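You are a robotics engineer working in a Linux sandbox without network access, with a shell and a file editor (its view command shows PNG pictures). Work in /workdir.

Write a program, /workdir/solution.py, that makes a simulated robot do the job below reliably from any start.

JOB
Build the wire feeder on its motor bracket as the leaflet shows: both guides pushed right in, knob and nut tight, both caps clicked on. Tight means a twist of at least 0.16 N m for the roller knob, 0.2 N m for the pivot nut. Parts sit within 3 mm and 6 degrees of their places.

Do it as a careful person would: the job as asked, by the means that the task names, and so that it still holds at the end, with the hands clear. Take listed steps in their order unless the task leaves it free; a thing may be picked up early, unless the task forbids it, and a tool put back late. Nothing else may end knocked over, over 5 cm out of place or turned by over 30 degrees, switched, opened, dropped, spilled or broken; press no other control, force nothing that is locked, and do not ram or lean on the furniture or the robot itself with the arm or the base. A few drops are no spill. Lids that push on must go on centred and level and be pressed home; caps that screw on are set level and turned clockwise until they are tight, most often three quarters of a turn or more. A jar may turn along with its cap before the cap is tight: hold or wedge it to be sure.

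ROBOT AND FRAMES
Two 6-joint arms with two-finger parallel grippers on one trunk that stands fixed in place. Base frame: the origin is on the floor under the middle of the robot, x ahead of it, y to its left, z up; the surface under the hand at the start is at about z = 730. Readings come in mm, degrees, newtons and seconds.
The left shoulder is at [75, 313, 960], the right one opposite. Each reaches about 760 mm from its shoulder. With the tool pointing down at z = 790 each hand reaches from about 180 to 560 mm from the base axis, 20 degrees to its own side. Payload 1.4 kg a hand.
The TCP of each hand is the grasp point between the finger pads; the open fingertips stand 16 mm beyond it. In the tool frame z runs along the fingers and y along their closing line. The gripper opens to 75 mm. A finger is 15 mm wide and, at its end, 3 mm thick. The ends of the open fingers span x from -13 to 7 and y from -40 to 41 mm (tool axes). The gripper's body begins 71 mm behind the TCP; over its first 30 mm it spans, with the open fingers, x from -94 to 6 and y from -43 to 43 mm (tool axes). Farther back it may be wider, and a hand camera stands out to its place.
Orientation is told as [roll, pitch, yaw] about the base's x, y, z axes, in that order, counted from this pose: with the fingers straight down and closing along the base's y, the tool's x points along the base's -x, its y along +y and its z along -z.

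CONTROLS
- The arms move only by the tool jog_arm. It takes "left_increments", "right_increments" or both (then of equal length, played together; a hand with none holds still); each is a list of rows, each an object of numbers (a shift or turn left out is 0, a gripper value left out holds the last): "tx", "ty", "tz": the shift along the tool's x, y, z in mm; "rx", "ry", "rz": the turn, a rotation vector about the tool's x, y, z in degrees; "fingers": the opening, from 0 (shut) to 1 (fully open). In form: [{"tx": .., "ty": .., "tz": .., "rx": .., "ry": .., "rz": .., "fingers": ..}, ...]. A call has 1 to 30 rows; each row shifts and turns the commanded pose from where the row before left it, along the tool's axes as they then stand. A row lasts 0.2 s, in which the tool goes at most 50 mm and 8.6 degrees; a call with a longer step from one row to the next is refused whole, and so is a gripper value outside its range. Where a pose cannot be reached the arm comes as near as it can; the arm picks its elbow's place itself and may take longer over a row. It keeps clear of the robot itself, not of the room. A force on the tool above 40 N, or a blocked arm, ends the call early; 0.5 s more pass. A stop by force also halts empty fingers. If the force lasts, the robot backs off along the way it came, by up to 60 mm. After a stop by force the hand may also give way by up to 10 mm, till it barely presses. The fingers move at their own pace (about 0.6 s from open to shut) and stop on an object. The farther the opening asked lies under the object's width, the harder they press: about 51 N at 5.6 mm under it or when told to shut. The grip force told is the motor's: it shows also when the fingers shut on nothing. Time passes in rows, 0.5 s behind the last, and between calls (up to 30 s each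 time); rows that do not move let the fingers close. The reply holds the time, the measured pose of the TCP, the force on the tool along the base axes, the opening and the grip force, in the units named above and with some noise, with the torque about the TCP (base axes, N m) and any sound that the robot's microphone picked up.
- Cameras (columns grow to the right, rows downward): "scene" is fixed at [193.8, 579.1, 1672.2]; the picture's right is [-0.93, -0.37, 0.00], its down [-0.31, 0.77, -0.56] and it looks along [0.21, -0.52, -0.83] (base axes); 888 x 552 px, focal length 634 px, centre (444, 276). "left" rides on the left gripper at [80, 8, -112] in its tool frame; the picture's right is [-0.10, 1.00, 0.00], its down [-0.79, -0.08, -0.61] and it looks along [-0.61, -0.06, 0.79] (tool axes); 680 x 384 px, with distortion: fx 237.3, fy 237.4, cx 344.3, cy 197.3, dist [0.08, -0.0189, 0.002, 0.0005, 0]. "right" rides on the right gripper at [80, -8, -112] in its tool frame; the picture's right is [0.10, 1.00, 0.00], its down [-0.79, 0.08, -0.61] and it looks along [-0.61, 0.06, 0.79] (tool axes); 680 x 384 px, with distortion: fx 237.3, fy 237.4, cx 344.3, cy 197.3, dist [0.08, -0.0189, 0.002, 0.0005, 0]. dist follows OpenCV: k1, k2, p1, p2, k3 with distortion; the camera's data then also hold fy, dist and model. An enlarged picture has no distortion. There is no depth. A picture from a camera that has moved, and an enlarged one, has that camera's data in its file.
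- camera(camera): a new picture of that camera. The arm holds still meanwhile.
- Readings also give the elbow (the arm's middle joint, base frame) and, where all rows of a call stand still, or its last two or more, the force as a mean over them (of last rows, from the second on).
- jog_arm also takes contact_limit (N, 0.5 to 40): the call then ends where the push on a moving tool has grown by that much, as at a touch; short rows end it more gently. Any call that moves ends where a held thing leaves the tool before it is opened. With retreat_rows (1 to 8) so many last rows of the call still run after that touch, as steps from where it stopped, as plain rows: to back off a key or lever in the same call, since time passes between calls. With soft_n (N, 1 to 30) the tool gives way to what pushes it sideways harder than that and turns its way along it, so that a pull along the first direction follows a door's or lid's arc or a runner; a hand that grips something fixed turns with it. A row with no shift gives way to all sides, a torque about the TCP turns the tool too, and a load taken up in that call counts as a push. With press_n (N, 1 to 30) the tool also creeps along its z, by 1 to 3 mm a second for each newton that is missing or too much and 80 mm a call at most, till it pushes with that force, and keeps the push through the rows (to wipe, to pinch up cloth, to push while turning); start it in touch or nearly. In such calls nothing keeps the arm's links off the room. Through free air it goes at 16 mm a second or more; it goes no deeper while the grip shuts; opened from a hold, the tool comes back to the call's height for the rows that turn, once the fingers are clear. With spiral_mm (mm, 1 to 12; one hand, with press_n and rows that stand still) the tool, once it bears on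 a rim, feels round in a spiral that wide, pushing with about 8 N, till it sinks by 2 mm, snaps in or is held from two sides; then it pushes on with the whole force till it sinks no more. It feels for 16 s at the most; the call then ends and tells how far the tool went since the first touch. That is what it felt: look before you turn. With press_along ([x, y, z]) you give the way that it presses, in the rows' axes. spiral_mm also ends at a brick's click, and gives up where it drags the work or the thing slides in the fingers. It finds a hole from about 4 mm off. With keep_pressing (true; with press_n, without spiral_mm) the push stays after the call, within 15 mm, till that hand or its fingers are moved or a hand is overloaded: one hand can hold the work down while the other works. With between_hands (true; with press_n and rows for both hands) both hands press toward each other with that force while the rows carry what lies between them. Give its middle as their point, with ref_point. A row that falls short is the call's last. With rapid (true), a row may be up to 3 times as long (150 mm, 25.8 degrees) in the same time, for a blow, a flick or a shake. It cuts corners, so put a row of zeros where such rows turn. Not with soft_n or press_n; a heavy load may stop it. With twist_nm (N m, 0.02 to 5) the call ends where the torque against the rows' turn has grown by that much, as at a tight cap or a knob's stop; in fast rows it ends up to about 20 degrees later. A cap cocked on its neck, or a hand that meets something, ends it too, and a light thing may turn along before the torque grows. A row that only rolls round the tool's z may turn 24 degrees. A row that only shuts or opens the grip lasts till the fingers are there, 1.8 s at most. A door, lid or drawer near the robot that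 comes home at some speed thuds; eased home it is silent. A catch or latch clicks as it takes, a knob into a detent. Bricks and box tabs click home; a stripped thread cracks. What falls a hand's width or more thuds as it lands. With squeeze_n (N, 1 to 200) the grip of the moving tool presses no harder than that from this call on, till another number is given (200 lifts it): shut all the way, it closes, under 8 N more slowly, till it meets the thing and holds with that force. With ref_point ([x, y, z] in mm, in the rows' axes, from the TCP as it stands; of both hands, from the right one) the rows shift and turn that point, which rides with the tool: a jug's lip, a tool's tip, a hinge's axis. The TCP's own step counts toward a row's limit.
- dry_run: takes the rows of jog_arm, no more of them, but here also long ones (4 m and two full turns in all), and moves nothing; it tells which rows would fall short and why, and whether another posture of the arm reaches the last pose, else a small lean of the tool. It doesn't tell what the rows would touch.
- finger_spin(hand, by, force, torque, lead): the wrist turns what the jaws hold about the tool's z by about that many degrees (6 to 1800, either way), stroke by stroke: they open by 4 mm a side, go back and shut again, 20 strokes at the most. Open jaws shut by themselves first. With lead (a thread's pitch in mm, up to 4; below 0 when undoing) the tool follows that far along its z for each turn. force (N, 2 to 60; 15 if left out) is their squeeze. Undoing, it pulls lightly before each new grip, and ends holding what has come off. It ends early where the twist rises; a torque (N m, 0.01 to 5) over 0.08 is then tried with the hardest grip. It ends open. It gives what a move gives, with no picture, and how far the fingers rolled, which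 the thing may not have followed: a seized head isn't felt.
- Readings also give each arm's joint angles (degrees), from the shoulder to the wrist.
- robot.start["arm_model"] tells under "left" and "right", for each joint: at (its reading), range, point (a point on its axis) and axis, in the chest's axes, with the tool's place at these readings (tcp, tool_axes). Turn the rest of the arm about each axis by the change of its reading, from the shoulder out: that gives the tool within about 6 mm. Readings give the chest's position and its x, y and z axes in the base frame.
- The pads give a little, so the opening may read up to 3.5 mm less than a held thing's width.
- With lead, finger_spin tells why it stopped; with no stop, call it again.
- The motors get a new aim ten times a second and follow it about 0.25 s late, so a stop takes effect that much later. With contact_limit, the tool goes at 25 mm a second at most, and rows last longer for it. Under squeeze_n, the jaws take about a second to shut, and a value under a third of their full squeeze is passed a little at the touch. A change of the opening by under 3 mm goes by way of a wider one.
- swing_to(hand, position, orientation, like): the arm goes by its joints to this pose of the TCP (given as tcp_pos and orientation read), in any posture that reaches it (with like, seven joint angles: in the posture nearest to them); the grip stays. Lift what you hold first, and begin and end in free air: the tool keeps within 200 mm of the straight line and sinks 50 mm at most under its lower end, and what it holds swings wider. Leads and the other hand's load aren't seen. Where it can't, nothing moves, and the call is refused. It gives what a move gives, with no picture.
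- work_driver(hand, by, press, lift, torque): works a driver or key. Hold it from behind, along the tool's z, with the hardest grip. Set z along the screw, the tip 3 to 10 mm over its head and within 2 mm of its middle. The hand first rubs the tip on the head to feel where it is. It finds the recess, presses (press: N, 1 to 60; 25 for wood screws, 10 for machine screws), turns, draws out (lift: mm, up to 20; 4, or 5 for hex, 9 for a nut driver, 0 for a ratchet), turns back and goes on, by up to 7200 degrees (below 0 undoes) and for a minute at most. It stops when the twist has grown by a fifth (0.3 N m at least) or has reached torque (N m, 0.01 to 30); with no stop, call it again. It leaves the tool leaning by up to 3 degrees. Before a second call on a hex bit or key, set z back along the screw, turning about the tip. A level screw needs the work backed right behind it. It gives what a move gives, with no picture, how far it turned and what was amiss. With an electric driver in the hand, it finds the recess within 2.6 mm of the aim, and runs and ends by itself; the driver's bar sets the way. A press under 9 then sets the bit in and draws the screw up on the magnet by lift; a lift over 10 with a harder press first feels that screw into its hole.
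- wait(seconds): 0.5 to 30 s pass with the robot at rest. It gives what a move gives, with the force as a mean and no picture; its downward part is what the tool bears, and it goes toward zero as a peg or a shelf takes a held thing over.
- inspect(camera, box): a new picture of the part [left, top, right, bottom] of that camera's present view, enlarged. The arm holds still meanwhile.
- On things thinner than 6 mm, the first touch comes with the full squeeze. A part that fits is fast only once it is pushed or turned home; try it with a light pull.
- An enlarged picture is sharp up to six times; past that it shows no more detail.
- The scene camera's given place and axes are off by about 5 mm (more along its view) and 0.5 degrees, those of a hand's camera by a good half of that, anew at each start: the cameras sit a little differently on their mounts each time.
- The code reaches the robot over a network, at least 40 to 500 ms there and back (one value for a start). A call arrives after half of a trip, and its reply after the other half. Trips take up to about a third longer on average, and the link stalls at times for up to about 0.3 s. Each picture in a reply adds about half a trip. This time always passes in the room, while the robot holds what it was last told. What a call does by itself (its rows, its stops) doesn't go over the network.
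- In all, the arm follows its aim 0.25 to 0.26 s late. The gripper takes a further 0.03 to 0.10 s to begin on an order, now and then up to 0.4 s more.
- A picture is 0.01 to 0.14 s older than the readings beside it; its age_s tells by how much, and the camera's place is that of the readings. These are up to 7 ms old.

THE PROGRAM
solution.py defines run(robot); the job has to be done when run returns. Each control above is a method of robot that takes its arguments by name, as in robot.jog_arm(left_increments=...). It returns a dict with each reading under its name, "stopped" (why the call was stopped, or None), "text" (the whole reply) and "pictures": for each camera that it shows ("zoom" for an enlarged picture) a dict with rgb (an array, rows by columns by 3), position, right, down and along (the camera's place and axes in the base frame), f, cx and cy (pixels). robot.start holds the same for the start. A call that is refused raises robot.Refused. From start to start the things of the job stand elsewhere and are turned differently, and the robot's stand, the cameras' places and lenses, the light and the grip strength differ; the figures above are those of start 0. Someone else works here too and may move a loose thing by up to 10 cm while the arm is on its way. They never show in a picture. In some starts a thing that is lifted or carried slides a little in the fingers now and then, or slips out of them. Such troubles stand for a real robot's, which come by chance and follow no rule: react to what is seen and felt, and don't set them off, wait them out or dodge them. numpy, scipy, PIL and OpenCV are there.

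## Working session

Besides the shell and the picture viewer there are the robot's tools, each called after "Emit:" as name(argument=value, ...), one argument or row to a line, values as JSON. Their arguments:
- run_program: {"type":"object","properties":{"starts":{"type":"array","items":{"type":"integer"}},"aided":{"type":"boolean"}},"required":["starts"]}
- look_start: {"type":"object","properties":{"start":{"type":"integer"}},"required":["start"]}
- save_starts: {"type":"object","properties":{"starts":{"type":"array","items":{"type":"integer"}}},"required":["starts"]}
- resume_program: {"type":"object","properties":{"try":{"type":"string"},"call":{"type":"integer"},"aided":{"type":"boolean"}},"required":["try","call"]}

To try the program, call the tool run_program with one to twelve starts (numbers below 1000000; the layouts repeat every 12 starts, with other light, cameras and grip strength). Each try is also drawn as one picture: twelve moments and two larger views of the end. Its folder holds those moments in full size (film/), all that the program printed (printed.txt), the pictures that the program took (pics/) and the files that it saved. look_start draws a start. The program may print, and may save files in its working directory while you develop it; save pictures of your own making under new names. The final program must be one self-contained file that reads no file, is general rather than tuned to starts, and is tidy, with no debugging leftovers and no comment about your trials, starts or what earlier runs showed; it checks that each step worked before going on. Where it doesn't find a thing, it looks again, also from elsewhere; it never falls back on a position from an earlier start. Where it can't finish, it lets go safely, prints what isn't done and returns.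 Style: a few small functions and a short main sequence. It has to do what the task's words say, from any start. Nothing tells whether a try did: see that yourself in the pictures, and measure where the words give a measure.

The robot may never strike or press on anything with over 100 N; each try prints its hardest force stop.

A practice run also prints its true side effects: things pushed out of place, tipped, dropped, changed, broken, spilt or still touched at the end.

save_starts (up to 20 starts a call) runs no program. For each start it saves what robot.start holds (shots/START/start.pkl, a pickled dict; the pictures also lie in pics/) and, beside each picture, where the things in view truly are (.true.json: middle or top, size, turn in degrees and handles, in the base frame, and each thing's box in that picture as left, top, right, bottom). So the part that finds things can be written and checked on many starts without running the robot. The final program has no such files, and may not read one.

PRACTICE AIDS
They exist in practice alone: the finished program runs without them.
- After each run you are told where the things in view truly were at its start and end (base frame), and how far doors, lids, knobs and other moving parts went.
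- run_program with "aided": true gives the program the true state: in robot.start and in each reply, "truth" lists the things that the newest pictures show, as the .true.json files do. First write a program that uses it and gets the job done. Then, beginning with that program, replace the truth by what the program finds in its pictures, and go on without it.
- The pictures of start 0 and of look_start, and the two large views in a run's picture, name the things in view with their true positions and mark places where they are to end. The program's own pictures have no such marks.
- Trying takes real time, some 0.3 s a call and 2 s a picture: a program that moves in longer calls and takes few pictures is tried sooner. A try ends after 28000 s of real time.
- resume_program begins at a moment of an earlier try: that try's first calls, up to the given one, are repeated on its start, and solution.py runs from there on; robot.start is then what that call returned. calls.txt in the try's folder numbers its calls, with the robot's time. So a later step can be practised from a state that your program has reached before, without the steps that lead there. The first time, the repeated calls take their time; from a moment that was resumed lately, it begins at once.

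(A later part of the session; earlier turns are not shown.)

Emit:
run_program(
  starts=[72,73,74,75,76,77,78,79,80,81,82,83],
)

```text
start 72: the program ran to its end; ended at 1474 s after 1064 calls; force stops 0; side effects: none; picture: runs/043_start72/film.png
truly, at the start (base frame, mm): feed motor bracket middle [394.0, -7.0, 781.0], turned 84.0 degrees; drive roller middle [610.0, 370.0, 736.0], turned 93.0 degrees; inlet guide middle [468.0, 400.0, 736.0], turned -22.0 degrees; outlet guide middle [446.0, -211.0, 746.0], turned -168.0 degrees; pressure arm middle [368.0, 184.0, 753.0], turned 72.0 degrees; pressure bearing middle [582.0, -36.0, 734.0], turned -13.0 degrees; tension lever middle [601.0, -148.0, 738.0], turned -140.0 degrees; roller knob middle [298.0, 237.0, 738.0], turned -139.0 degrees; pivot nut middle [519.0, 217.0, 747.0], turned 74.0 degrees; bearing cap middle [306.0, -266.0, 736.0], turned -108.0 degrees; lever cap middle [362.0, -237.0, 746.0], turned -179.0 degrees; locking peg middle [322.0, -564.0, 747.0], turned -90.0 degrees; castor wheel middle [426.0, -500.0, 746.0], turned to -0.1 degrees (shut 0.0, open 360.0); castor bag middle [433.0, -528.0, 751.0]; castor fork middle [433.0, -520.0, 750.0], turned to -1.6 degrees (shut 0.0, open 360.0); base castor middle [436.0, -539.0, 755.0], turned 174.0 degrees
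truly, at the end (base frame, mm): feed motor bracket middle [391.0, -6.0, 781.0], turned 79.0 degrees; drive roller middle [426.0, -14.0, 808.0], turned 75.0 degrees; inlet guide middle [401.0, -59.0, 807.0], turned -102.0 degrees; outlet guide middle [420.0, 38.0, 807.0], turned 79.0 degrees; pressure arm middle [386.0, -4.0, 810.0], turned 79.0 degrees; pressure bearing middle [397.0, -7.0, 807.0], turned -58.0 degrees; tension lever middle [395.0, 41.0, 820.0], turned 78.0 degrees; roller knob middle [426.0, -13.0, 823.0], turned 38.0 degrees; pivot nut middle [367.0, -47.0, 817.0], turned 70.0 degrees; bearing cap middle [397.0, -7.0, 819.0], turned 26.0 degrees; lever cap middle [445.0, 31.0, 831.0], turned 95.0 degrees; locking peg middle [322.0, -564.0, 747.0], turned -90.0 degrees; locking peg middle [322.0, -618.0, 747.0], turned -90.0 degrees; castor wheel middle [426.0, -500.0, 746.0], turned to -0.1 degrees (shut 0.0, open 360.0); castor bag middle [433.0, -528.0, 751.0]; castor fork middle [433.0, -520.0, 750.0], turned to -1.6 degrees (shut 0.0, open 360.0)
truly, parts that move: castor wheel turns from 0 (shut) to 360 (open) degrees: -0.1 at the start, -0.1 to -0 on the way, -0.1 at the end; castor fork turns from 0 (shut) to 360 (open) degrees: -1.6 at the start, -1.6 to -1.5 on the way, -1.6 at the end
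The wire feeder is built.

start 73: the program ran to its end; ended at 1039 s after 879 calls; force stops 0; side effects: none; picture: runs/043_start73/film.png
truly, at the start (base frame, mm): feed motor bracket middle [463.0, -117.0, 781.0], turned -87.0 degrees; drive roller middle [236.0, -65.0, 736.0], turned -176.0 degrees; inlet guide middle [487.0, 124.0, 746.0], turned -164.0 degrees; outlet guide middle [456.0, -394.0, 746.0], turned 127.0 degrees; pressure arm middle [366.0, 235.0, 754.0], turned -159.0 degrees; pressure bearing middle [295.0, -183.0, 734.0], turned -86.0 degrees; tension lever middle [285.0, -379.0, 738.0], turned 5.0 degrees; roller knob middle [303.0, -70.0, 738.0], turned 81.0 degrees; pivot nut middle [493.0, 12.0, 737.0], turned -4.0 degrees; bearing cap middle [257.0, -464.0, 736.0], turned -141.0 degrees; lever cap middle [369.0, -481.0, 736.0], turned -7.0 degrees; lever parts board middle [423.0, -324.0, 742.0], turned -96.0 degrees; roller parts board middle [403.0, 154.0, 742.0], turned -103.0 degrees; wire feeder leaflet middle [739.0, -152.0, 863.0], turned -94.0 degrees
truly, at the end (base frame, mm): feed motor bracket middle [459.0, -110.0, 781.0], turned -90.0 degrees; drive roller middle [423.0, -110.0, 808.0], turned -138.0 degrees; inlet guide middle [440.0, -61.0, 807.0], turned 90.0 degrees; outlet guide middle [439.0, -159.0, 807.0], turned -90.0 degrees; pressure arm middle [465.0, -111.0, 810.0], turned -90.0 degrees; pressure bearing middle [454.0, -110.0, 807.0], turned -52.0 degrees; tension lever middle [465.0, -157.0, 820.0], turned -90.0 degrees; roller knob middle [423.0, -110.0, 823.0], turned 87.0 degrees; pivot nut middle [476.0, -65.0, 817.0], turned 5.0 degrees; bearing cap middle [453.0, -110.0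, 819.0], turned -130.0 degrees; lever cap middle [413.0, -157.0, 831.0], turned 103.0 degrees; lever parts board middle [423.0, -324.0, 742.0], turned -96.0 degrees; castor wheel middle [375.0, -651.0, 746.0], turned to -0.1 degrees (shut 0.0, open 360.0); castor fork middle [383.0, -670.0, 750.0], turned to -1.6 degrees (shut 0.0, open 360.0); castor bag middle [383.0, -678.0, 751.0]; locking peg middle [272.0, -714.0, 747.0], turned -90.0 degrees
truly, parts that move: castor wheel turns from 0 (shut) to 360 (open) degrees: -0.1 at the start, -0.1 to -0.1 on the way, -0.1 at the end; castor fork turns from 0 (shut) to 360 (open) degrees: -1.6 at the start, -1.6 to -1.5 on the way, -1.6 at the end
The wire feeder is built.

start 74: the program ran to its end; ended at 1198 s after 921 calls; force stops 0; side effects: none; picture: runs/043_start74/film.png
truly, at the start (base frame, mm): feed motor bracket middle [404.0, -28.0, 781.0], turned -102.0 degrees; drive roller middle [572.0, 2.0, 736.0], turned -159.0 degrees; inlet guide middle [566.0, 283.0, 736.0], turned -154.0 degrees; outlet guide middle [383.0, -188.0, 736.0], turned -143.0 degrees; pressure arm middle [222.0, 230.0, 744.0], turned -31.0 degrees; pressure bearing middle [286.0, -161.0, 734.0], turned 139.0 degrees; tension lever middle [249.0, -405.0, 738.0], turned -161.0 degrees; roller knob middle [337.0, 140.0, 748.0], turned -90.0 degrees; pivot nut middle [440.0, 120.0, 747.0], turned 38.0 degrees; bearing cap middle [258.0, -306.0, 746.0], turned -8.0 degrees; lever cap middle [356.0, -337.0, 746.0], turned 100.0 degrees; roller parts board middle [410.0, 180.0, 742.0], turned -90.0 degrees; lever parts board middle [359.0, -324.0, 742.0], turned -82.0 degrees
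truly, at the end (base frame, mm): feed motor bracket middle [402.0, -25.0, 781.0], turned -103.0 degrees; drive roller middle [368.0, -17.0, 808.0], turned -140.0 degrees; inlet guide middle [395.0, 28.0, 807.0], turned 77.0 degrees; outlet guide middle [372.0, -68.0, 807.0], turned -103.0 degrees; pressure arm middle [407.0, -27.0, 810.0], turned -103.0 degrees; pressure bearing middle [397.0, -23.0, 807.0], turned 162.0 degrees; tension lever middle [397.0, -72.0, 820.0], turned -103.0 degrees; roller knob middle [367.0, -17.0, 823.0], turned -84.0 degrees; pivot nut middle [428.0, 16.0, 817.0], turned 26.0 degrees; bearing cap middle [396.0, -23.0, 819.0], turned -107.0 degrees; lever cap middle [347.0, -60.0, 831.0], turned -161.0 degrees; lever parts board middle [359.0, -324.0, 742.0], turned -82.0 degrees; castor wheel middle [375.0, -601.0, 746.0], turned to -0.1 degrees (shut 0.0, open 360.0); locking peg middle [272.0, -664.0, 747.0], turned -90.0 degrees; castor bag middle [383.0, -628.0, 751.0]; castor fork middle [383.0, -620.0, 750.0], turned to -1.6 degrees (shut 0.0, open 360.0)
truly, parts that move: castor wheel turns from 0 (shut) to 360 (open) degrees: -0.1 at the start, -0.1 to -0.1 on the way, -0.1 at the end; castor fork turns from 0 (shut) to 360 (open) degrees: -1.6 at the start, -1.6 to -1.5 on the way, -1.6 at the end
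The wire feeder is built.

start 75: the program ran to its end; ended at 1154 s after 924 calls; force stops 0; side effects: none; picture: runs/043_start75/film.png
truly, at the start (base frame, mm): feed motor bracket middle [415.0, -29.0, 781.0], turned 42.0 degrees; drive roller middle [242.0, 78.0, 736.0], turned -37.0 degrees; inlet guide middle [560.0, 261.0, 736.0], turned 112.0 degrees; outlet guide middle [449.0, -187.0, 746.0], turned 99.0 degrees; pressure arm middle [340.0, 337.0, 744.0], turned 3.0 degrees; pressure bearing middle [239.0, -50.0, 734.0], turned 109.0 degrees; tension lever middle [281.0, -234.0, 742.0], turned 143.0 degrees; roller knob middle [263.0, 224.0, 738.0], turned 164.0 degrees; pivot nut middle [542.0, 119.0, 737.0], turned 112.0 degrees; bearing cap middle [272.0, -321.0, 736.0], turned 140.0 degrees; lever cap middle [393.0, -375.0, 736.0], turned -60.0 degrees; roller parts board middle [410.0, 230.0, 742.0], turned -90.0 degrees; lever parts board middle [410.0, -250.0, 742.0], turned -90.0 degrees
truly, at the end (base frame, mm): feed motor bracket middle [414.0, -29.0, 781.0], turned 42.0 degrees; drive roller middle [438.0, -56.0, 808.0], turned -160.0 degrees; inlet guide middle [391.0, -77.0, 807.0], turned -138.0 degrees; outlet guide middle [464.0, -12.0, 807.0], turned 42.0 degrees; pressure arm middle [412.0, -25.0, 810.0], turned 42.0 degrees; pressure bearing middle [419.0, -34.0, 807.0], turned -175.0 degrees; tension lever middle [446.0, 6.0, 820.0], turned 42.0 degrees; roller knob middle [438.0, -56.0, 823.0], turned -20.0 degrees; pivot nut middle [370.0, -47.0, 817.0], turned 102.0 degrees; bearing cap middle [419.0, -34.0, 819.0], turned -76.0 degrees; lever cap middle [480.0, -33.0, 831.0], turned 17.0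 degrees; locking peg middle [272.0, -614.0, 747.0], turned -90.0 degrees; castor wheel middle [375.0, -551.0, 746.0], turned to -0.1 degrees (shut 0.0, open 360.0); castor bag middle [383.0, -578.0, 751.0]; castor fork middle [383.0, -570.0, 750.0], turned to -1.6 degrees (shut 0.0, open 360.0); base castor middle [386.0, -589.0, 755.0], turned 174.0 degrees
truly, parts that move: castor wheel turns from 0 (shut) to 360 (open) degrees: -0.1 at the start, -0.1 to -0.1 on the way, -0.1 at the end; castor fork turns from 0 (shut) to 360 (open) degrees: -1.6 at the start, -1.6 to -1.5 on the way, -1.6 at the end
The wire feeder is built.

start 76: the program ran to its end; ended at 1228 s after 1011 calls; force stops 0; side effects: none; picture: runs/043_start76/film.png
truly, at the start (base frame, mm): feed motor bracket middle [363.0, -101.0, 781.0], turned -83.0 degrees; drive roller middle [458.0, 136.0, 746.0], turned -88.0 degrees; inlet guide middle [462.0, 225.0, 736.0], turned -7.0 degrees; outlet guide middle [512.0, -262.0, 736.0], turned -81.0 degrees; pressure arm middle [339.0, 88.0, 754.0], turned -107.0 degrees; pressure bearing middle [503.0, -479.0, 740.0], turned -82.0 degrees; tension lever middle [284.0, -346.0, 738.0], turned -7.0 degrees; roller knob middle [282.0, 175.0, 748.0], turned -74.0 degrees; pivot nut middle [545.0, 108.0, 737.0], turned 137.0 degrees; bearing cap middle [472.0, -497.0, 736.0], turned -105.0 degrees; lever cap middle [492.0, -438.0, 746.0], turned -79.0 degrees; roller parts board middle [356.0, 130.0, 742.0], turned -103.0 degrees; lever parts board middle [479.0, -387.0, 742.0], turned -79.0 degrees
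truly, at the end (base frame, mm): feed motor bracket middle [363.0, -100.0, 781.0], turned -84.0 degrees; drive roller middle [328.0, -104.0, 808.0], turned -139.0 degrees; inlet guide middle [337.0, -52.0, 807.0], turned 97.0 degrees; outlet guide middle [349.0, -151.0, 807.0], turned -84.0 degrees; pressure arm middle [368.0, -101.0, 810.0], turned -84.0 degrees; pressure bearing middle [357.0, -101.0, 807.0], turned 3.0 degrees; tension lever middle [373.0, -146.0, 820.0], turned -84.0 degrees; roller knob middle [327.0, -104.0, 823.0], turned 132.0 degrees; pivot nut middle [374.0, -54.0, 817.0], turned 115.0 degrees; bearing cap middle [356.0, -101.0, 819.0], turned -167.0 degrees; lever cap middle [322.0, -152.0, 830.0], turned -35.0 degrees; castor wheel middle [375.0, -651.0, 746.0], turned to -0.1 degrees (shut 0.0, open 360.0); lever parts board middle [479.0, -387.0, 742.0], turned -79.0 degrees; castor fork middle [383.0, -670.0, 750.0], turned to -1.6 degrees (shut 0.0, open 360.0); castor bag middle [383.0, -678.0, 751.0]; locking peg middle [272.0, -714.0, 747.0], turned -90.0 degrees
truly, parts that move: castor wheel turns from 0 (shut) to 360 (open) degrees: -0.1 at the start, -0.1 to -0 on the way, -0.1 at the end; castor fork turns from 0 (shut) to 360 (open) degrees: -1.6 at the start, -1.6 to -1.5 on the way, -1.6 at the end
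The wire feeder is built.

start 77: the program ran to its end; ended at 1552 s after 1223 calls; force stops 0; side effects: none; picture: runs/043_start77/film.png
truly, at the start (base frame, mm): feed motor bracket middle [482.0, -22.0, 781.0], turned -92.0 degrees; drive roller middle [636.0, 63.0, 736.0], turned -162.0 degrees; inlet guide middle [578.0, 371.0, 736.0], turned -102.0 degrees; outlet guide middle [445.0, -179.0, 746.0], turned -146.0 degrees; pressure arm middle [329.0, 305.0, 744.0], turned -107.0 degrees; pressure bearing middle [335.0, -89.0, 734.0], turned -12.0 degrees; tension lever middle [587.0, -197.0, 742.0], turned -74.0 degrees; roller knob middle [333.0, 133.0, 738.0], turned 40.0 degrees; pivot nut middle [518.0, 188.0, 747.0], turned 127.0 degrees; bearing cap middle [307.0, -243.0, 736.0], turned -92.0 degrees; lever cap middle [446.0, -318.0, 746.0], turned 73.0 degrees; locking peg middle [322.0, -614.0, 747.0], turned -90.0 degrees; castor wheel middle [426.0, -550.0, 746.0], turned to -0.1 degrees (shut 0.0, open 360.0); castor bag middle [433.0, -578.0, 751.0]; castor fork middle [433.0, -570.0, 750.0], turned to -1.6 degrees (shut 0.0, open 360.0); base castor middle [436.0, -589.0, 755.0], turned 174.0 degrees
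truly, at the end (base frame, mm): feed motor bracket middle [481.0, -22.0, 781.0], turned -93.0 degrees; drive roller middle [445.0, -20.0, 808.0], turned 134.0 degrees; inlet guide middle [463.0, 28.0, 807.0], turned 87.0 degrees; outlet guide middle [459.0, -70.0, 807.0], turned -92.0 degrees; pressure arm middle [486.0, -23.0, 810.0], turned -93.0 degrees; pressure bearing middle [474.0, -22.0, 807.0], turned -39.0 degrees; tension lever middle [485.0, -69.0, 820.0], turned -93.0 degrees; roller knob middle [445.0, -20.0, 823.0], turned -87.0 degrees; pivot nut middle [499.0, 22.0, 817.0], turned 141.0 degrees; bearing cap middle [474.0, -21.0, 819.0], turned -126.0 degrees; lever cap middle [433.0, -67.0, 831.0], turned 4.0 degrees; castor wheel middle [426.0, -550.0, 746.0], turned to -0.1 degrees (shut 0.0, open 360.0); castor bag middle [433.0, -578.0, 751.0]; castor fork middle [433.0, -570.0, 750.0], turned to -1.6 degrees (shut 0.0, open 360.0); base castor middle [436.0, -589.0, 755.0], turned 174.0 degrees; peg board middle [322.0, -695.0, 738.0], turned -90.0 degrees
truly, parts that move: castor wheel turns from 0 (shut) to 360 (open) degrees: -0.1 at the start, -0.1 to -0 on the way, -0.1 at the end; castor fork turns from 0 (shut) to 360 (open) degrees: -1.6 at the start, -1.6 to -1.5 on the way, -1.6 at the end
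The wire feeder is built.

start 78: the program ran to its end; ended at 1163 s after 973 calls; force stops 0; side effects: none; picture: runs/043_start78/film.png
truly, at the start (base frame, mm): feed motor bracket middle [422.0, -55.0, 781.0], turned -45.0 degrees; drive roller middle [542.0, 298.0, 736.0], turned 126.0 degrees; inlet guide middle [515.0, 224.0, 746.0], turned 109.0 degrees; outlet guide middle [422.0, -286.0, 746.0], turned 177.0 degrees; pressure arm middle [318.0, 245.0, 744.0], turned -128.0 degrees; pressure bearing middle [537.0, -262.0, 744.0], turned -88.0 degrees; tension lever middle [563.0, -206.0, 738.0], turned 80.0 degrees; roller knob middle [374.0, 107.0, 748.0], turned -13.0 degrees; pivot nut middle [549.0, 168.0, 747.0], turned -165.0 degrees; bearing cap middle [299.0, -346.0, 736.0], turned 138.0 degrees; lever cap middle [485.0, -461.0, 736.0], turned -177.0 degrees; lever parts board middle [460.0, -300.0, 742.0], turned -90.0 degrees; roller parts board middle [466.0, 166.0, 742.0], turned -89.0 degrees
truly, at the end (base frame, mm): feed motor bracket middle [421.0, -54.0, 781.0], turned -46.0 degrees; drive roller middle [396.0, -80.0, 808.0], turned 108.0 degrees; inlet guide middle [373.0, -33.0, 807.0], turned 134.0 degrees; outlet guide middle [441.0, -103.0, 807.0], turned -46.0 degrees; pressure arm middle [426.0, -51.0, 810.0], turned -45.0 degrees; pressure bearing middle [417.0, -58.0, 807.0], turned -135.0 degrees; tension lever middle [458.0, -84.0, 820.0], turned -46.0 degrees; roller knob middle [396.0, -79.0, 823.0], turned -16.0 degrees; pivot nut middle [401.0, -11.0, 817.0], turned 179.0 degrees; bearing cap middle [417.0, -58.0, 819.0], turned -143.0 degrees; lever cap middle [421.0, -120.0, 831.0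], turned -128.0 degrees; castor wheel middle [425.0, -601.0, 746.0], turned to -0.1 degrees (shut 0.0, open 360.0); castor fork middle [433.0, -620.0, 750.0], turned to -1.6 degrees (shut 0.0, open 360.0); castor bag middle [433.0, -628.0, 751.0]; lever parts board middle [460.0, -300.0, 742.0], turned -90.0 degrees; base castor middle [436.0, -639.0, 755.0], turned 174.0 degrees
truly, parts that move: castor wheel turns from 0 (shut) to 360 (open) degrees: -0.1 at the start, -0.1 to -0.1 on the way, -0.1 at the end; castor fork turns from 0 (shut) to 360 (open) degrees: -1.6 at the start, -1.6 to -1.5 on the way, -1.6 at the end; castor fork turns from 0 (shut) to 360 (open) degrees: -1.5 at the start, -1.5 to -1.5 on the way, -1.5 at the end; castor fork turns from 0 (shut) to 360 (open) degrees: -1.6 at the start, -1.6 to -1.6 on the way, -1.6 at the end
The wire feeder is built.

start 79: the program ran to its end; ended at 1611 s after 1000 calls; force stops 0; side effects: none; picture: runs/043_start79/film.png
truly, at the start (base frame, mm): feed motor bracket middle [508.0, -21.0, 781.0], turned -80.0 degrees; drive roller middle [465.0, 132.0, 741.0], turned -161.0 degrees; inlet guide middle [512.0, 274.0, 746.0], turned 117.0 degrees; outlet guide middle [332.0, -174.0, 746.0], turned 20.0 degrees; pressure arm middle [568.0, 378.0, 744.0], turned -155.0 degrees; pressure bearing middle [591.0, -196.0, 734.0], turned 125.0 degrees; tension lever middle [261.0, -154.0, 738.0], turned -3.0 degrees; roller knob middle [326.0, 113.0, 738.0], turned 152.0 degrees; pivot nut middle [625.0, 182.0, 737.0], turned -2.0 degrees; bearing cap middle [296.0, -380.0, 736.0], turned -9.0 degrees; lever cap middle [368.0, -295.0, 746.0], turned 52.0 degrees; roller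 parts board middle [460.0, 230.0, 742.0], turned -90.0 degrees; lever parts board middle [395.0, -243.0, 742.0], turned -82.0 degrees
truly, at the end (base frame, mm): feed motor bracket middle [507.0, -21.0, 781.0], turned -80.0 degrees; drive roller middle [472.0, -28.0, 808.0], turned -136.0 degrees; inlet guide middle [479.0, 24.0, 807.0], turned 100.0 degrees; outlet guide middle [497.0, -73.0, 807.0], turned -80.0 degrees; pressure arm middle [513.0, -21.0, 810.0], turned -79.0 degrees; pressure bearing middle [502.0, -22.0, 807.0], turned 133.0 degrees; tension lever middle [521.0, -67.0, 820.0], turned -80.0 degrees; roller knob middle [472.0, -28.0, 823.0], turned 172.0 degrees; pivot nut middle [515.0, 26.0, 817.0], turned 9.0 degrees; lever cap middle [471.0, -76.0, 831.0], turned -178.0 degrees; castor wheel middle [425.0, -551.0, 746.0], turned to -0.1 degrees (shut 0.0, open 360.0); castor bag middle [433.0, -578.0, 751.0]; castor fork middle [433.0, -570.0, 750.0], turned to -1.6 degrees (shut 0.0, open 360.0); base castor middle [436.0, -589.0, 755.0], turned 174.0 degrees; lever parts board middle [395.0, -243.0, 742.0], turned -82.0 degrees; peg board middle [322.0, -695.0, 738.0], turned -90.0 degrees
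truly, parts that move: castor wheel turns from 0 (shut) to 360 (open) degrees: -0.1 at the start, -0.1 to -0.1 on the way, -0.1 at the end; castor fork turns from 0 (shut) to 360 (open) degrees: -1.6 at the start, -1.6 to -1.5 on the way, -1.6 at the end
The wire feeder is built.

start 80: the program ran to its end; ended at 1312 s after 961 calls; force stops 0; side effects: none; picture: runs/043_start80/film.png
truly, at the start (base frame, mm): feed motor bracket middle [361.0, 54.0, 781.0], turned 18.0 degrees; drive roller middle [545.0, 180.0, 736.0], turned 37.0 degrees; inlet guide middle [483.0, 391.0, 736.0], turned -154.0 degrees; outlet guide middle [389.0, -104.0, 741.0], turned 44.0 degrees; pressure arm middle [330.0, 394.0, 750.0], turned 140.0 degrees; pressure bearing middle [250.0, -179.0, 734.0], turned 10.0 degrees; tension lever middle [470.0, -173.0, 744.0], turned -39.0 degrees; roller knob middle [290.0, 263.0, 748.0], turned 170.0 degrees; pivot nut middle [599.0, 235.0, 737.0], turned -35.0 degrees; bearing cap middle [244.0, -224.0, 736.0], turned 9.0 degrees; lever cap middle [417.0, -267.0, 746.0], turned -149.0 degrees; castor wheel middle [376.0, -501.0, 746.0], turned to -0.1 degrees (shut 0.0, open 360.0); castor bag middle [383.0, -528.0, 751.0]; castor fork middle [383.0, -520.0, 750.0], turned to -1.6 degrees (shut 0.0, open 360.0); locking peg middle [272.0, -564.0, 747.0], turned -90.0 degrees; base castor middle [386.0, -539.0, 755.0], turned 174.0 degrees
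truly, at the end (base frame, mm): feed motor bracket middle [361.0, 54.0, 781.0], turned 18.0 degrees; drive roller middle [372.0, 20.0, 808.0], turned 178.0 degrees; inlet guide middle [321.0, 19.0, 807.0], turned -162.0 degrees; outlet guide middle [414.0, 50.0, 807.0], turned 18.0 degrees; pressure arm middle [361.0, 60.0, 810.0], turned 19.0 degrees; pressure bearing middle [364.0, 48.0, 807.0], turned 179.0 degrees; tension lever middle [404.0, 74.0, 820.0], turned 18.0 degrees; roller knob middle [372.0, 20.0, 823.0], turned -111.0 degrees; pivot nut middle [313.0, 55.0, 817.0], turned -82.0 degrees; bearing cap middle [363.0, 48.0, 819.0], turned -148.0 degrees; lever cap middle [420.0, 25.0, 832.0], turned 147.0 degrees; locking peg middle [272.0, -564.0, 747.0], turned -90.0 degrees; castor wheel middle [376.0, -501.0, 746.0], turned to -0.1 degrees (shut 0.0, open 360.0); castor bag middle [383.0, -528.0, 751.0]; castor fork middle [383.0, -520.0, 750.0], turned to -1.6 degrees (shut 0.0, open 360.0); base castor middle [386.0, -539.0, 755.0], turned 174.0 degrees
truly, parts that move: castor wheel turns from 0 (shut) to 360 (open) degrees: -0.1 at the start, -0.1 to -0.1 on the way, -0.1 at the end; castor fork turns from 0 (shut) to 360 (open) degrees: -1.6 at the start, -1.6 to -1.5 on the way, -1.6 at the end
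The wire feeder is built.

start 81: the program ran to its end; ended at 1316 s after 832 calls; force stops 0; side effects: none; picture: runs/043_start81/film.png
truly, at the start (base frame, mm): feed motor bracket middle [410.0, -110.0, 781.0], turned -90.0 degrees; drive roller middle [261.0, 226.0, 736.0], turned -21.0 degrees; inlet guide middle [563.0, 148.0, 736.0], turned 121.0 degrees; outlet guide middle [426.0, -305.0, 746.0], turned 62.0 degrees; pressure arm middle [245.0, 9.0, 744.0], turned -73.0 degrees; pressure bearing middle [571.0, -161.0, 734.0], turned -62.0 degrees; tension lever middle [455.0, -227.0, 738.0], turned 84.0 degrees; roller knob middle [336.0, 11.0, 738.0], turned 64.0 degrees; pivot nut middle [564.0, -17.0, 737.0], turned -21.0 degrees; bearing cap middle [271.0, -328.0, 736.0], turned 139.0 degrees; lever cap middle [412.0, -391.0, 746.0], turned 115.0 degrees; roller parts board middle [410.0, 130.0, 742.0], turned -90.0 degrees; lever parts board middle [472.0, -360.0, 742.0], turned -91.0 degrees; wire feeder leaflet middle [740.0, -138.0, 863.0], turned -89.0 degrees
truly, at the end (base frame, mm): feed motor bracket middle [409.0, -110.0, 781.0], turned -90.0 degrees; drive roller middle [374.0, -110.0, 808.0], turned -7.0 degrees; inlet guide middle [389.0, -61.0, 807.0], turned 90.0 degrees; outlet guide middle [390.0, -159.0, 807.0], turned -90.0 degrees; pressure arm middle [415.0, -111.0, 810.0], turned -89.0 degrees; pressure bearing middle [403.0, -110.0, 807.0], turned 43.0 degrees; tension lever middle [415.0, -157.0, 820.0], turned -91.0 degrees; roller knob middle [373.0, -110.0, 823.0], turned 45.0 degrees; pivot nut middle [425.0, -65.0, 817.0], turned -9.0 degrees; bearing cap middle [403.0, -110.0,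 819.0], turned 157.0 degrees; lever cap middle [363.0, -157.0, 831.0], turned 97.0 degrees; castor wheel middle [375.0, -651.0, 746.0], turned to -0.1 degrees (shut 0.0, open 360.0); lever parts board middle [472.0, -360.0, 742.0], turned -91.0 degrees; castor fork middle [383.0, -670.0, 750.0], turned to -1.6 degrees (shut 0.0, open 360.0); castor bag middle [383.0, -678.0, 751.0]; locking peg middle [272.0, -714.0, 747.0], turned -90.0 degrees
truly, parts that move: castor wheel turns from 0 (shut) to 360 (open) degrees: -0.1 at the start, -0.1 to -0.1 on the way, -0.1 at the end; castor fork turns from 0 (shut) to 360 (open) degrees: -1.6 at the start, -1.6 to -1.5 on the way, -1.6 at the end
The wire feeder is built.

start 82: the program ran to its end; ended at 1377 s after 951 calls; force stops 0; side effects: none; picture: runs/043_start82/film.png
truly, at the start (base frame, mm): feed motor bracket middle [425.0, 26.0, 781.0], turned -78.0 degrees; drive roller middle [239.0, 23.0, 736.0], turned -164.0 degrees; inlet guide middle [473.0, 369.0, 736.0], turned -155.0 degrees; outlet guide middle [317.0, -267.0, 746.0], turned -10.0 degrees; pressure arm middle [313.0, 253.0, 754.0], turned 138.0 degrees; pressure bearing middle [373.0, -110.0, 734.0], turned -67.0 degrees; tension lever middle [224.0, -131.0, 738.0], turned 104.0 degrees; roller knob middle [251.0, 149.0, 743.0], turned -102.0 degrees; pivot nut middle [542.0, 199.0, 737.0], turned -168.0 degrees; lever cap middle [356.0, -331.0, 746.0], turned -136.0 degrees; roller parts board middle [360.0, 230.0, 742.0], turned -90.0 degrees; lever parts board middle [392.0, -293.0, 742.0], turned -102.0 degrees; wire feeder leaflet middle [678.0, -105.0, 863.0], turned -87.0 degrees
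truly, at the end (base frame, mm): feed motor bracket middle [425.0, 26.0, 781.0], turned -79.0 degrees; drive roller middle [390.0, 19.0, 808.0], turned -73.0 degrees; inlet guide middle [396.0, 71.0, 807.0], turned 101.0 degrees; outlet guide middle [415.0, -26.0, 807.0], turned -79.0 degrees; pressure arm middle [431.0, 26.0, 810.0], turned -79.0 degrees; pressure bearing middle [419.0, 25.0, 807.0], turned 98.0 degrees; tension lever middle [440.0, -19.0, 820.0], turned -79.0 degrees; roller knob middle [390.0, 20.0, 823.0], turned -84.0 degrees; pivot nut middle [432.0, 73.0, 817.0], turned 170.0 degrees; bearing cap middle [419.0, 25.0, 819.0], turned -30.0 degrees; lever cap middle [388.0, -29.0, 831.0], turned -179.0 degrees; castor wheel middle [325.0, -550.0, 746.0], turned to -0.1 degrees (shut 0.0, open 360.0); castor bag middle [333.0, -578.0, 751.0]; castor fork middle [333.0, -570.0, 750.0], turned to -1.6 degrees (shut 0.0, open 360.0); locking peg middle [222.0, -614.0, 747.0], turned -90.0 degrees; base castor middle [336.0, -589.0, 755.0], turned 174.0 degrees
truly, parts that move: castor wheel turns from 0 (shut) to 360 (open) degrees: -0.1 at the start, -0.1 to -0 on the way, -0.1 at the end; castor fork turns from 0 (shut) to 360 (open) degrees: -1.6 at the start, -1.6 to -1.5 on the way, -1.6 at the end
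The wire feeder is built.

start 83: the program ran to its end; ended at 1268 s after 1004 calls; force stops 0; side effects: none; picture: runs/043_start83/film.png
truly, at the start (base frame, mm): feed motor bracket middle [426.0, -57.0, 781.0], turned -83.0 degrees; drive roller middle [483.0, 318.0, 736.0], turned -112.0 degrees; inlet guide middle [620.0, 223.0, 745.0], turned 9.0 degrees; outlet guide middle [544.0, -212.0, 746.0], turned 102.0 degrees; pressure arm middle [527.0, 169.0, 754.0], turned 96.0 degrees; pressure bearing middle [640.0, -185.0, 744.0], turned 77.0 degrees; tension lever middle [602.0, -294.0, 748.0], turned 121.0 degrees; roller knob middle [370.0, 84.0, 738.0], turned 54.0 degrees; pivot nut middle [655.0, 24.0, 737.0], turned 48.0 degrees; bearing cap middle [324.0, -323.0, 736.0], turned -17.0 degrees; lever cap middle [432.0, -371.0, 736.0], turned 14.0 degrees; locking peg middle [372.0, -664.0, 747.0], turned -90.0 degrees; castor wheel middle [475.0, -601.0, 746.0], turned to -0.1 degrees (shut 0.0, open 360.0); locking peg middle [372.0, -718.0, 747.0], turned -90.0 degrees; castor bag middle [483.0, -628.0, 751.0]; peg board middle [372.0, -745.0, 738.0], turned -90.0 degrees
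truly, at the end (base frame, mm): feed motor bracket middle [425.0, -58.0, 781.0], turned -83.0 degrees; drive roller middle [389.0, -61.0, 808.0], turned -159.0 degrees; inlet guide middle [399.0, -11.0, 807.0], turned 97.0 degrees; outlet guide middle [411.0, -109.0, 807.0], turned -83.0 degrees; pressure arm middle [431.0, -58.0, 810.0], turned -83.0 degrees; pressure bearing middle [419.0, -58.0, 807.0], turned 100.0 degrees; tension lever middle [436.0, -103.0, 820.0], turned -83.0 degrees; roller knob middle [389.0, -62.0, 823.0], turned -115.0 degrees; pivot nut middle [436.0, -11.0, 817.0], turned 40.0 degrees; bearing cap middle [419.0, -59.0, 819.0], turned -56.0 degrees; lever cap middle [385.0, -110.0, 831.0], turned 50.0 degrees; castor wheel middle [475.0, -601.0, 746.0], turned to -0.1 degrees (shut 0.0, open 360.0); castor fork middle [483.0, -620.0, 750.0], turned to -1.6 degrees (shut 0.0, open 360.0); castor bag middle [483.0, -628.0, 751.0]; base castor middle [486.0, -639.0, 755.0], turned 174.0 degrees; peg board middle [372.0, -745.0, 738.0], turned -90.0 degrees
truly, parts that move: castor wheel turns from 0 (shut) to 360 (open) degrees: -0.1 at the start, -0.1 to -0.1 on the way, -0.1 at the end; castor fork turns from 0 (shut) to 360 (open) degrees: -1.6 at the start, -1.6 to -1.5 on the way, -1.6 at the end
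The wire feeder is built.
```

```bash
cd /workdir/dev; ./tb 043; tail -32 ../runs/043_start80/o.txt | grep -v "bracket\|swing" | cut -c1-140; grep -a "seated bearing cap\|snap" ../runs/043_start79/o.txt; ls ../runs/043_start79/film
```

```text
== 043_start72 [1064] The wire feeder is built. [1064] END t 1474.00 cpu 203.56 
  [973] 1x tension lever:  the tension lever is not where it was
== 043_start73 [879] The wire feeder is built. [879] END t 1039.30 cpu 120.88 
  [205] 1x outlet guide:  the outlet guide does not go on
  [440] 1x pressure arm:  the pressure arm is not where it was
== 043_start74 [921] The wire feeder is built. [921] END t 1198.30 cpu 123.62 
  [453] 1x pressure arm:  the fingers have landed on something
  [866] 1x lever cap:  the lever cap has moved
  [870] 1x lever cap:  the lever cap is not where it was
== 043_start75 [924] The wire feeder is built. [924] END t 1153.70 cpu 120.17 
== 043_start76 [1011] The wire feeder is built. [1011] END t 1228.30 cpu 187.73 
== 043_start77 [1223] The wire feeder is built. [1223] END t 1552.00 cpu 193.92 
  [251] 1x outlet guide:  the outlet guide does not go on
  [334] 1x roller knob:  the roller knob has moved
  [338] 1x roller knob:  the roller knob is not where it was
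== 043_start78 [973] The wire feeder is built. [973] END t 1163.20 cpu 152.46 
== 043_start79 [1000] The wire feeder is built. [1000] END t 1610.30 cpu 143.61 
== 043_start80 [961] The wire feeder is built. [961] END t 1311.90 cpu 123.04 
  [191] 1x outlet guide:  the outlet guide does not go on
== 043_start81 [832] The wire feeder is built. [832] END t 1315.90 cpu 113.00 
  [782] 1x lever cap:  the lever cap has moved
  [786] 1x lever cap:  the lever cap is not where it was
== 043_start82 [951] The wire feeder is built. [951] END t 1377.00 cpu 139.61 
  [145] 1x outlet guide:  the outlet guide has slipped out
  [146] 1x outlet guide:  stopped in row 1 (right hand): the held thing left the tool; the com
== 043_start83 [1004] The wire feeder is built. [1004] END t 1268.10 cpu 157.86 
[940] held lever cap [ 3.19  0.02 14.85] [-0.28  0.01  0.25  0.1   0.59  0.04] 0.97 98.82
[940] off [0.05 0.31] 1.97 [ 0.65 -0.01  0.13] [3.6, 2.7, 1.6]
[943] held lever cap [ 2.81  0.02 15.14] [ 0.38  0.   -0.27 -0.06 -0.97 -0.04] 0.96 96.63
[943] off [0.51 0.09] 1.63 [-0.48  0.05 -0.11] [2.6, 0.4, 2.1]
[944] press 6
[945] press 9
[946] SAID ['heard: snap']
[946] press 12
[947] SAID ['heard: pop']
[949] CHECKPOINT lever cap t 1290.10 cpu 121.00
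[951] seated lever cap [ 0.39 -0.09  0.99  0.13 -0.    0.  ] 0.89
[951] CHECKPOINT inlet guide t 1290.10 cpu 121.62
[956] seated inlet guide [ 0.48  0.14  0.41  0.01 -0.45 -0.  ] 0.81
[956] CHECKPOINT outlet guide t 1301.70 cpu 122.39
[960] seated outlet guide [-0.38 -0.15 -0.06 -0.11  0.25 -0.  ] 0.57
[961] The wire feeder is built.
[961] END t 1311.90 cpu 123.04
[896] SAID ['heard: snap']
[901] seated bearing cap [ 0.2   0.22 -0.35 -0.51  0.04  0.  ] 0.90
[983] SAID ['heard: snap']
00_0s.png
01_59s.png
02_99s.png
03_170s.png
04_259s.png
05_400s.png
06_552s.png
07_758s.png
08_934s.png
09_1153s.png
10_1350s.png
11_1611s.png
```

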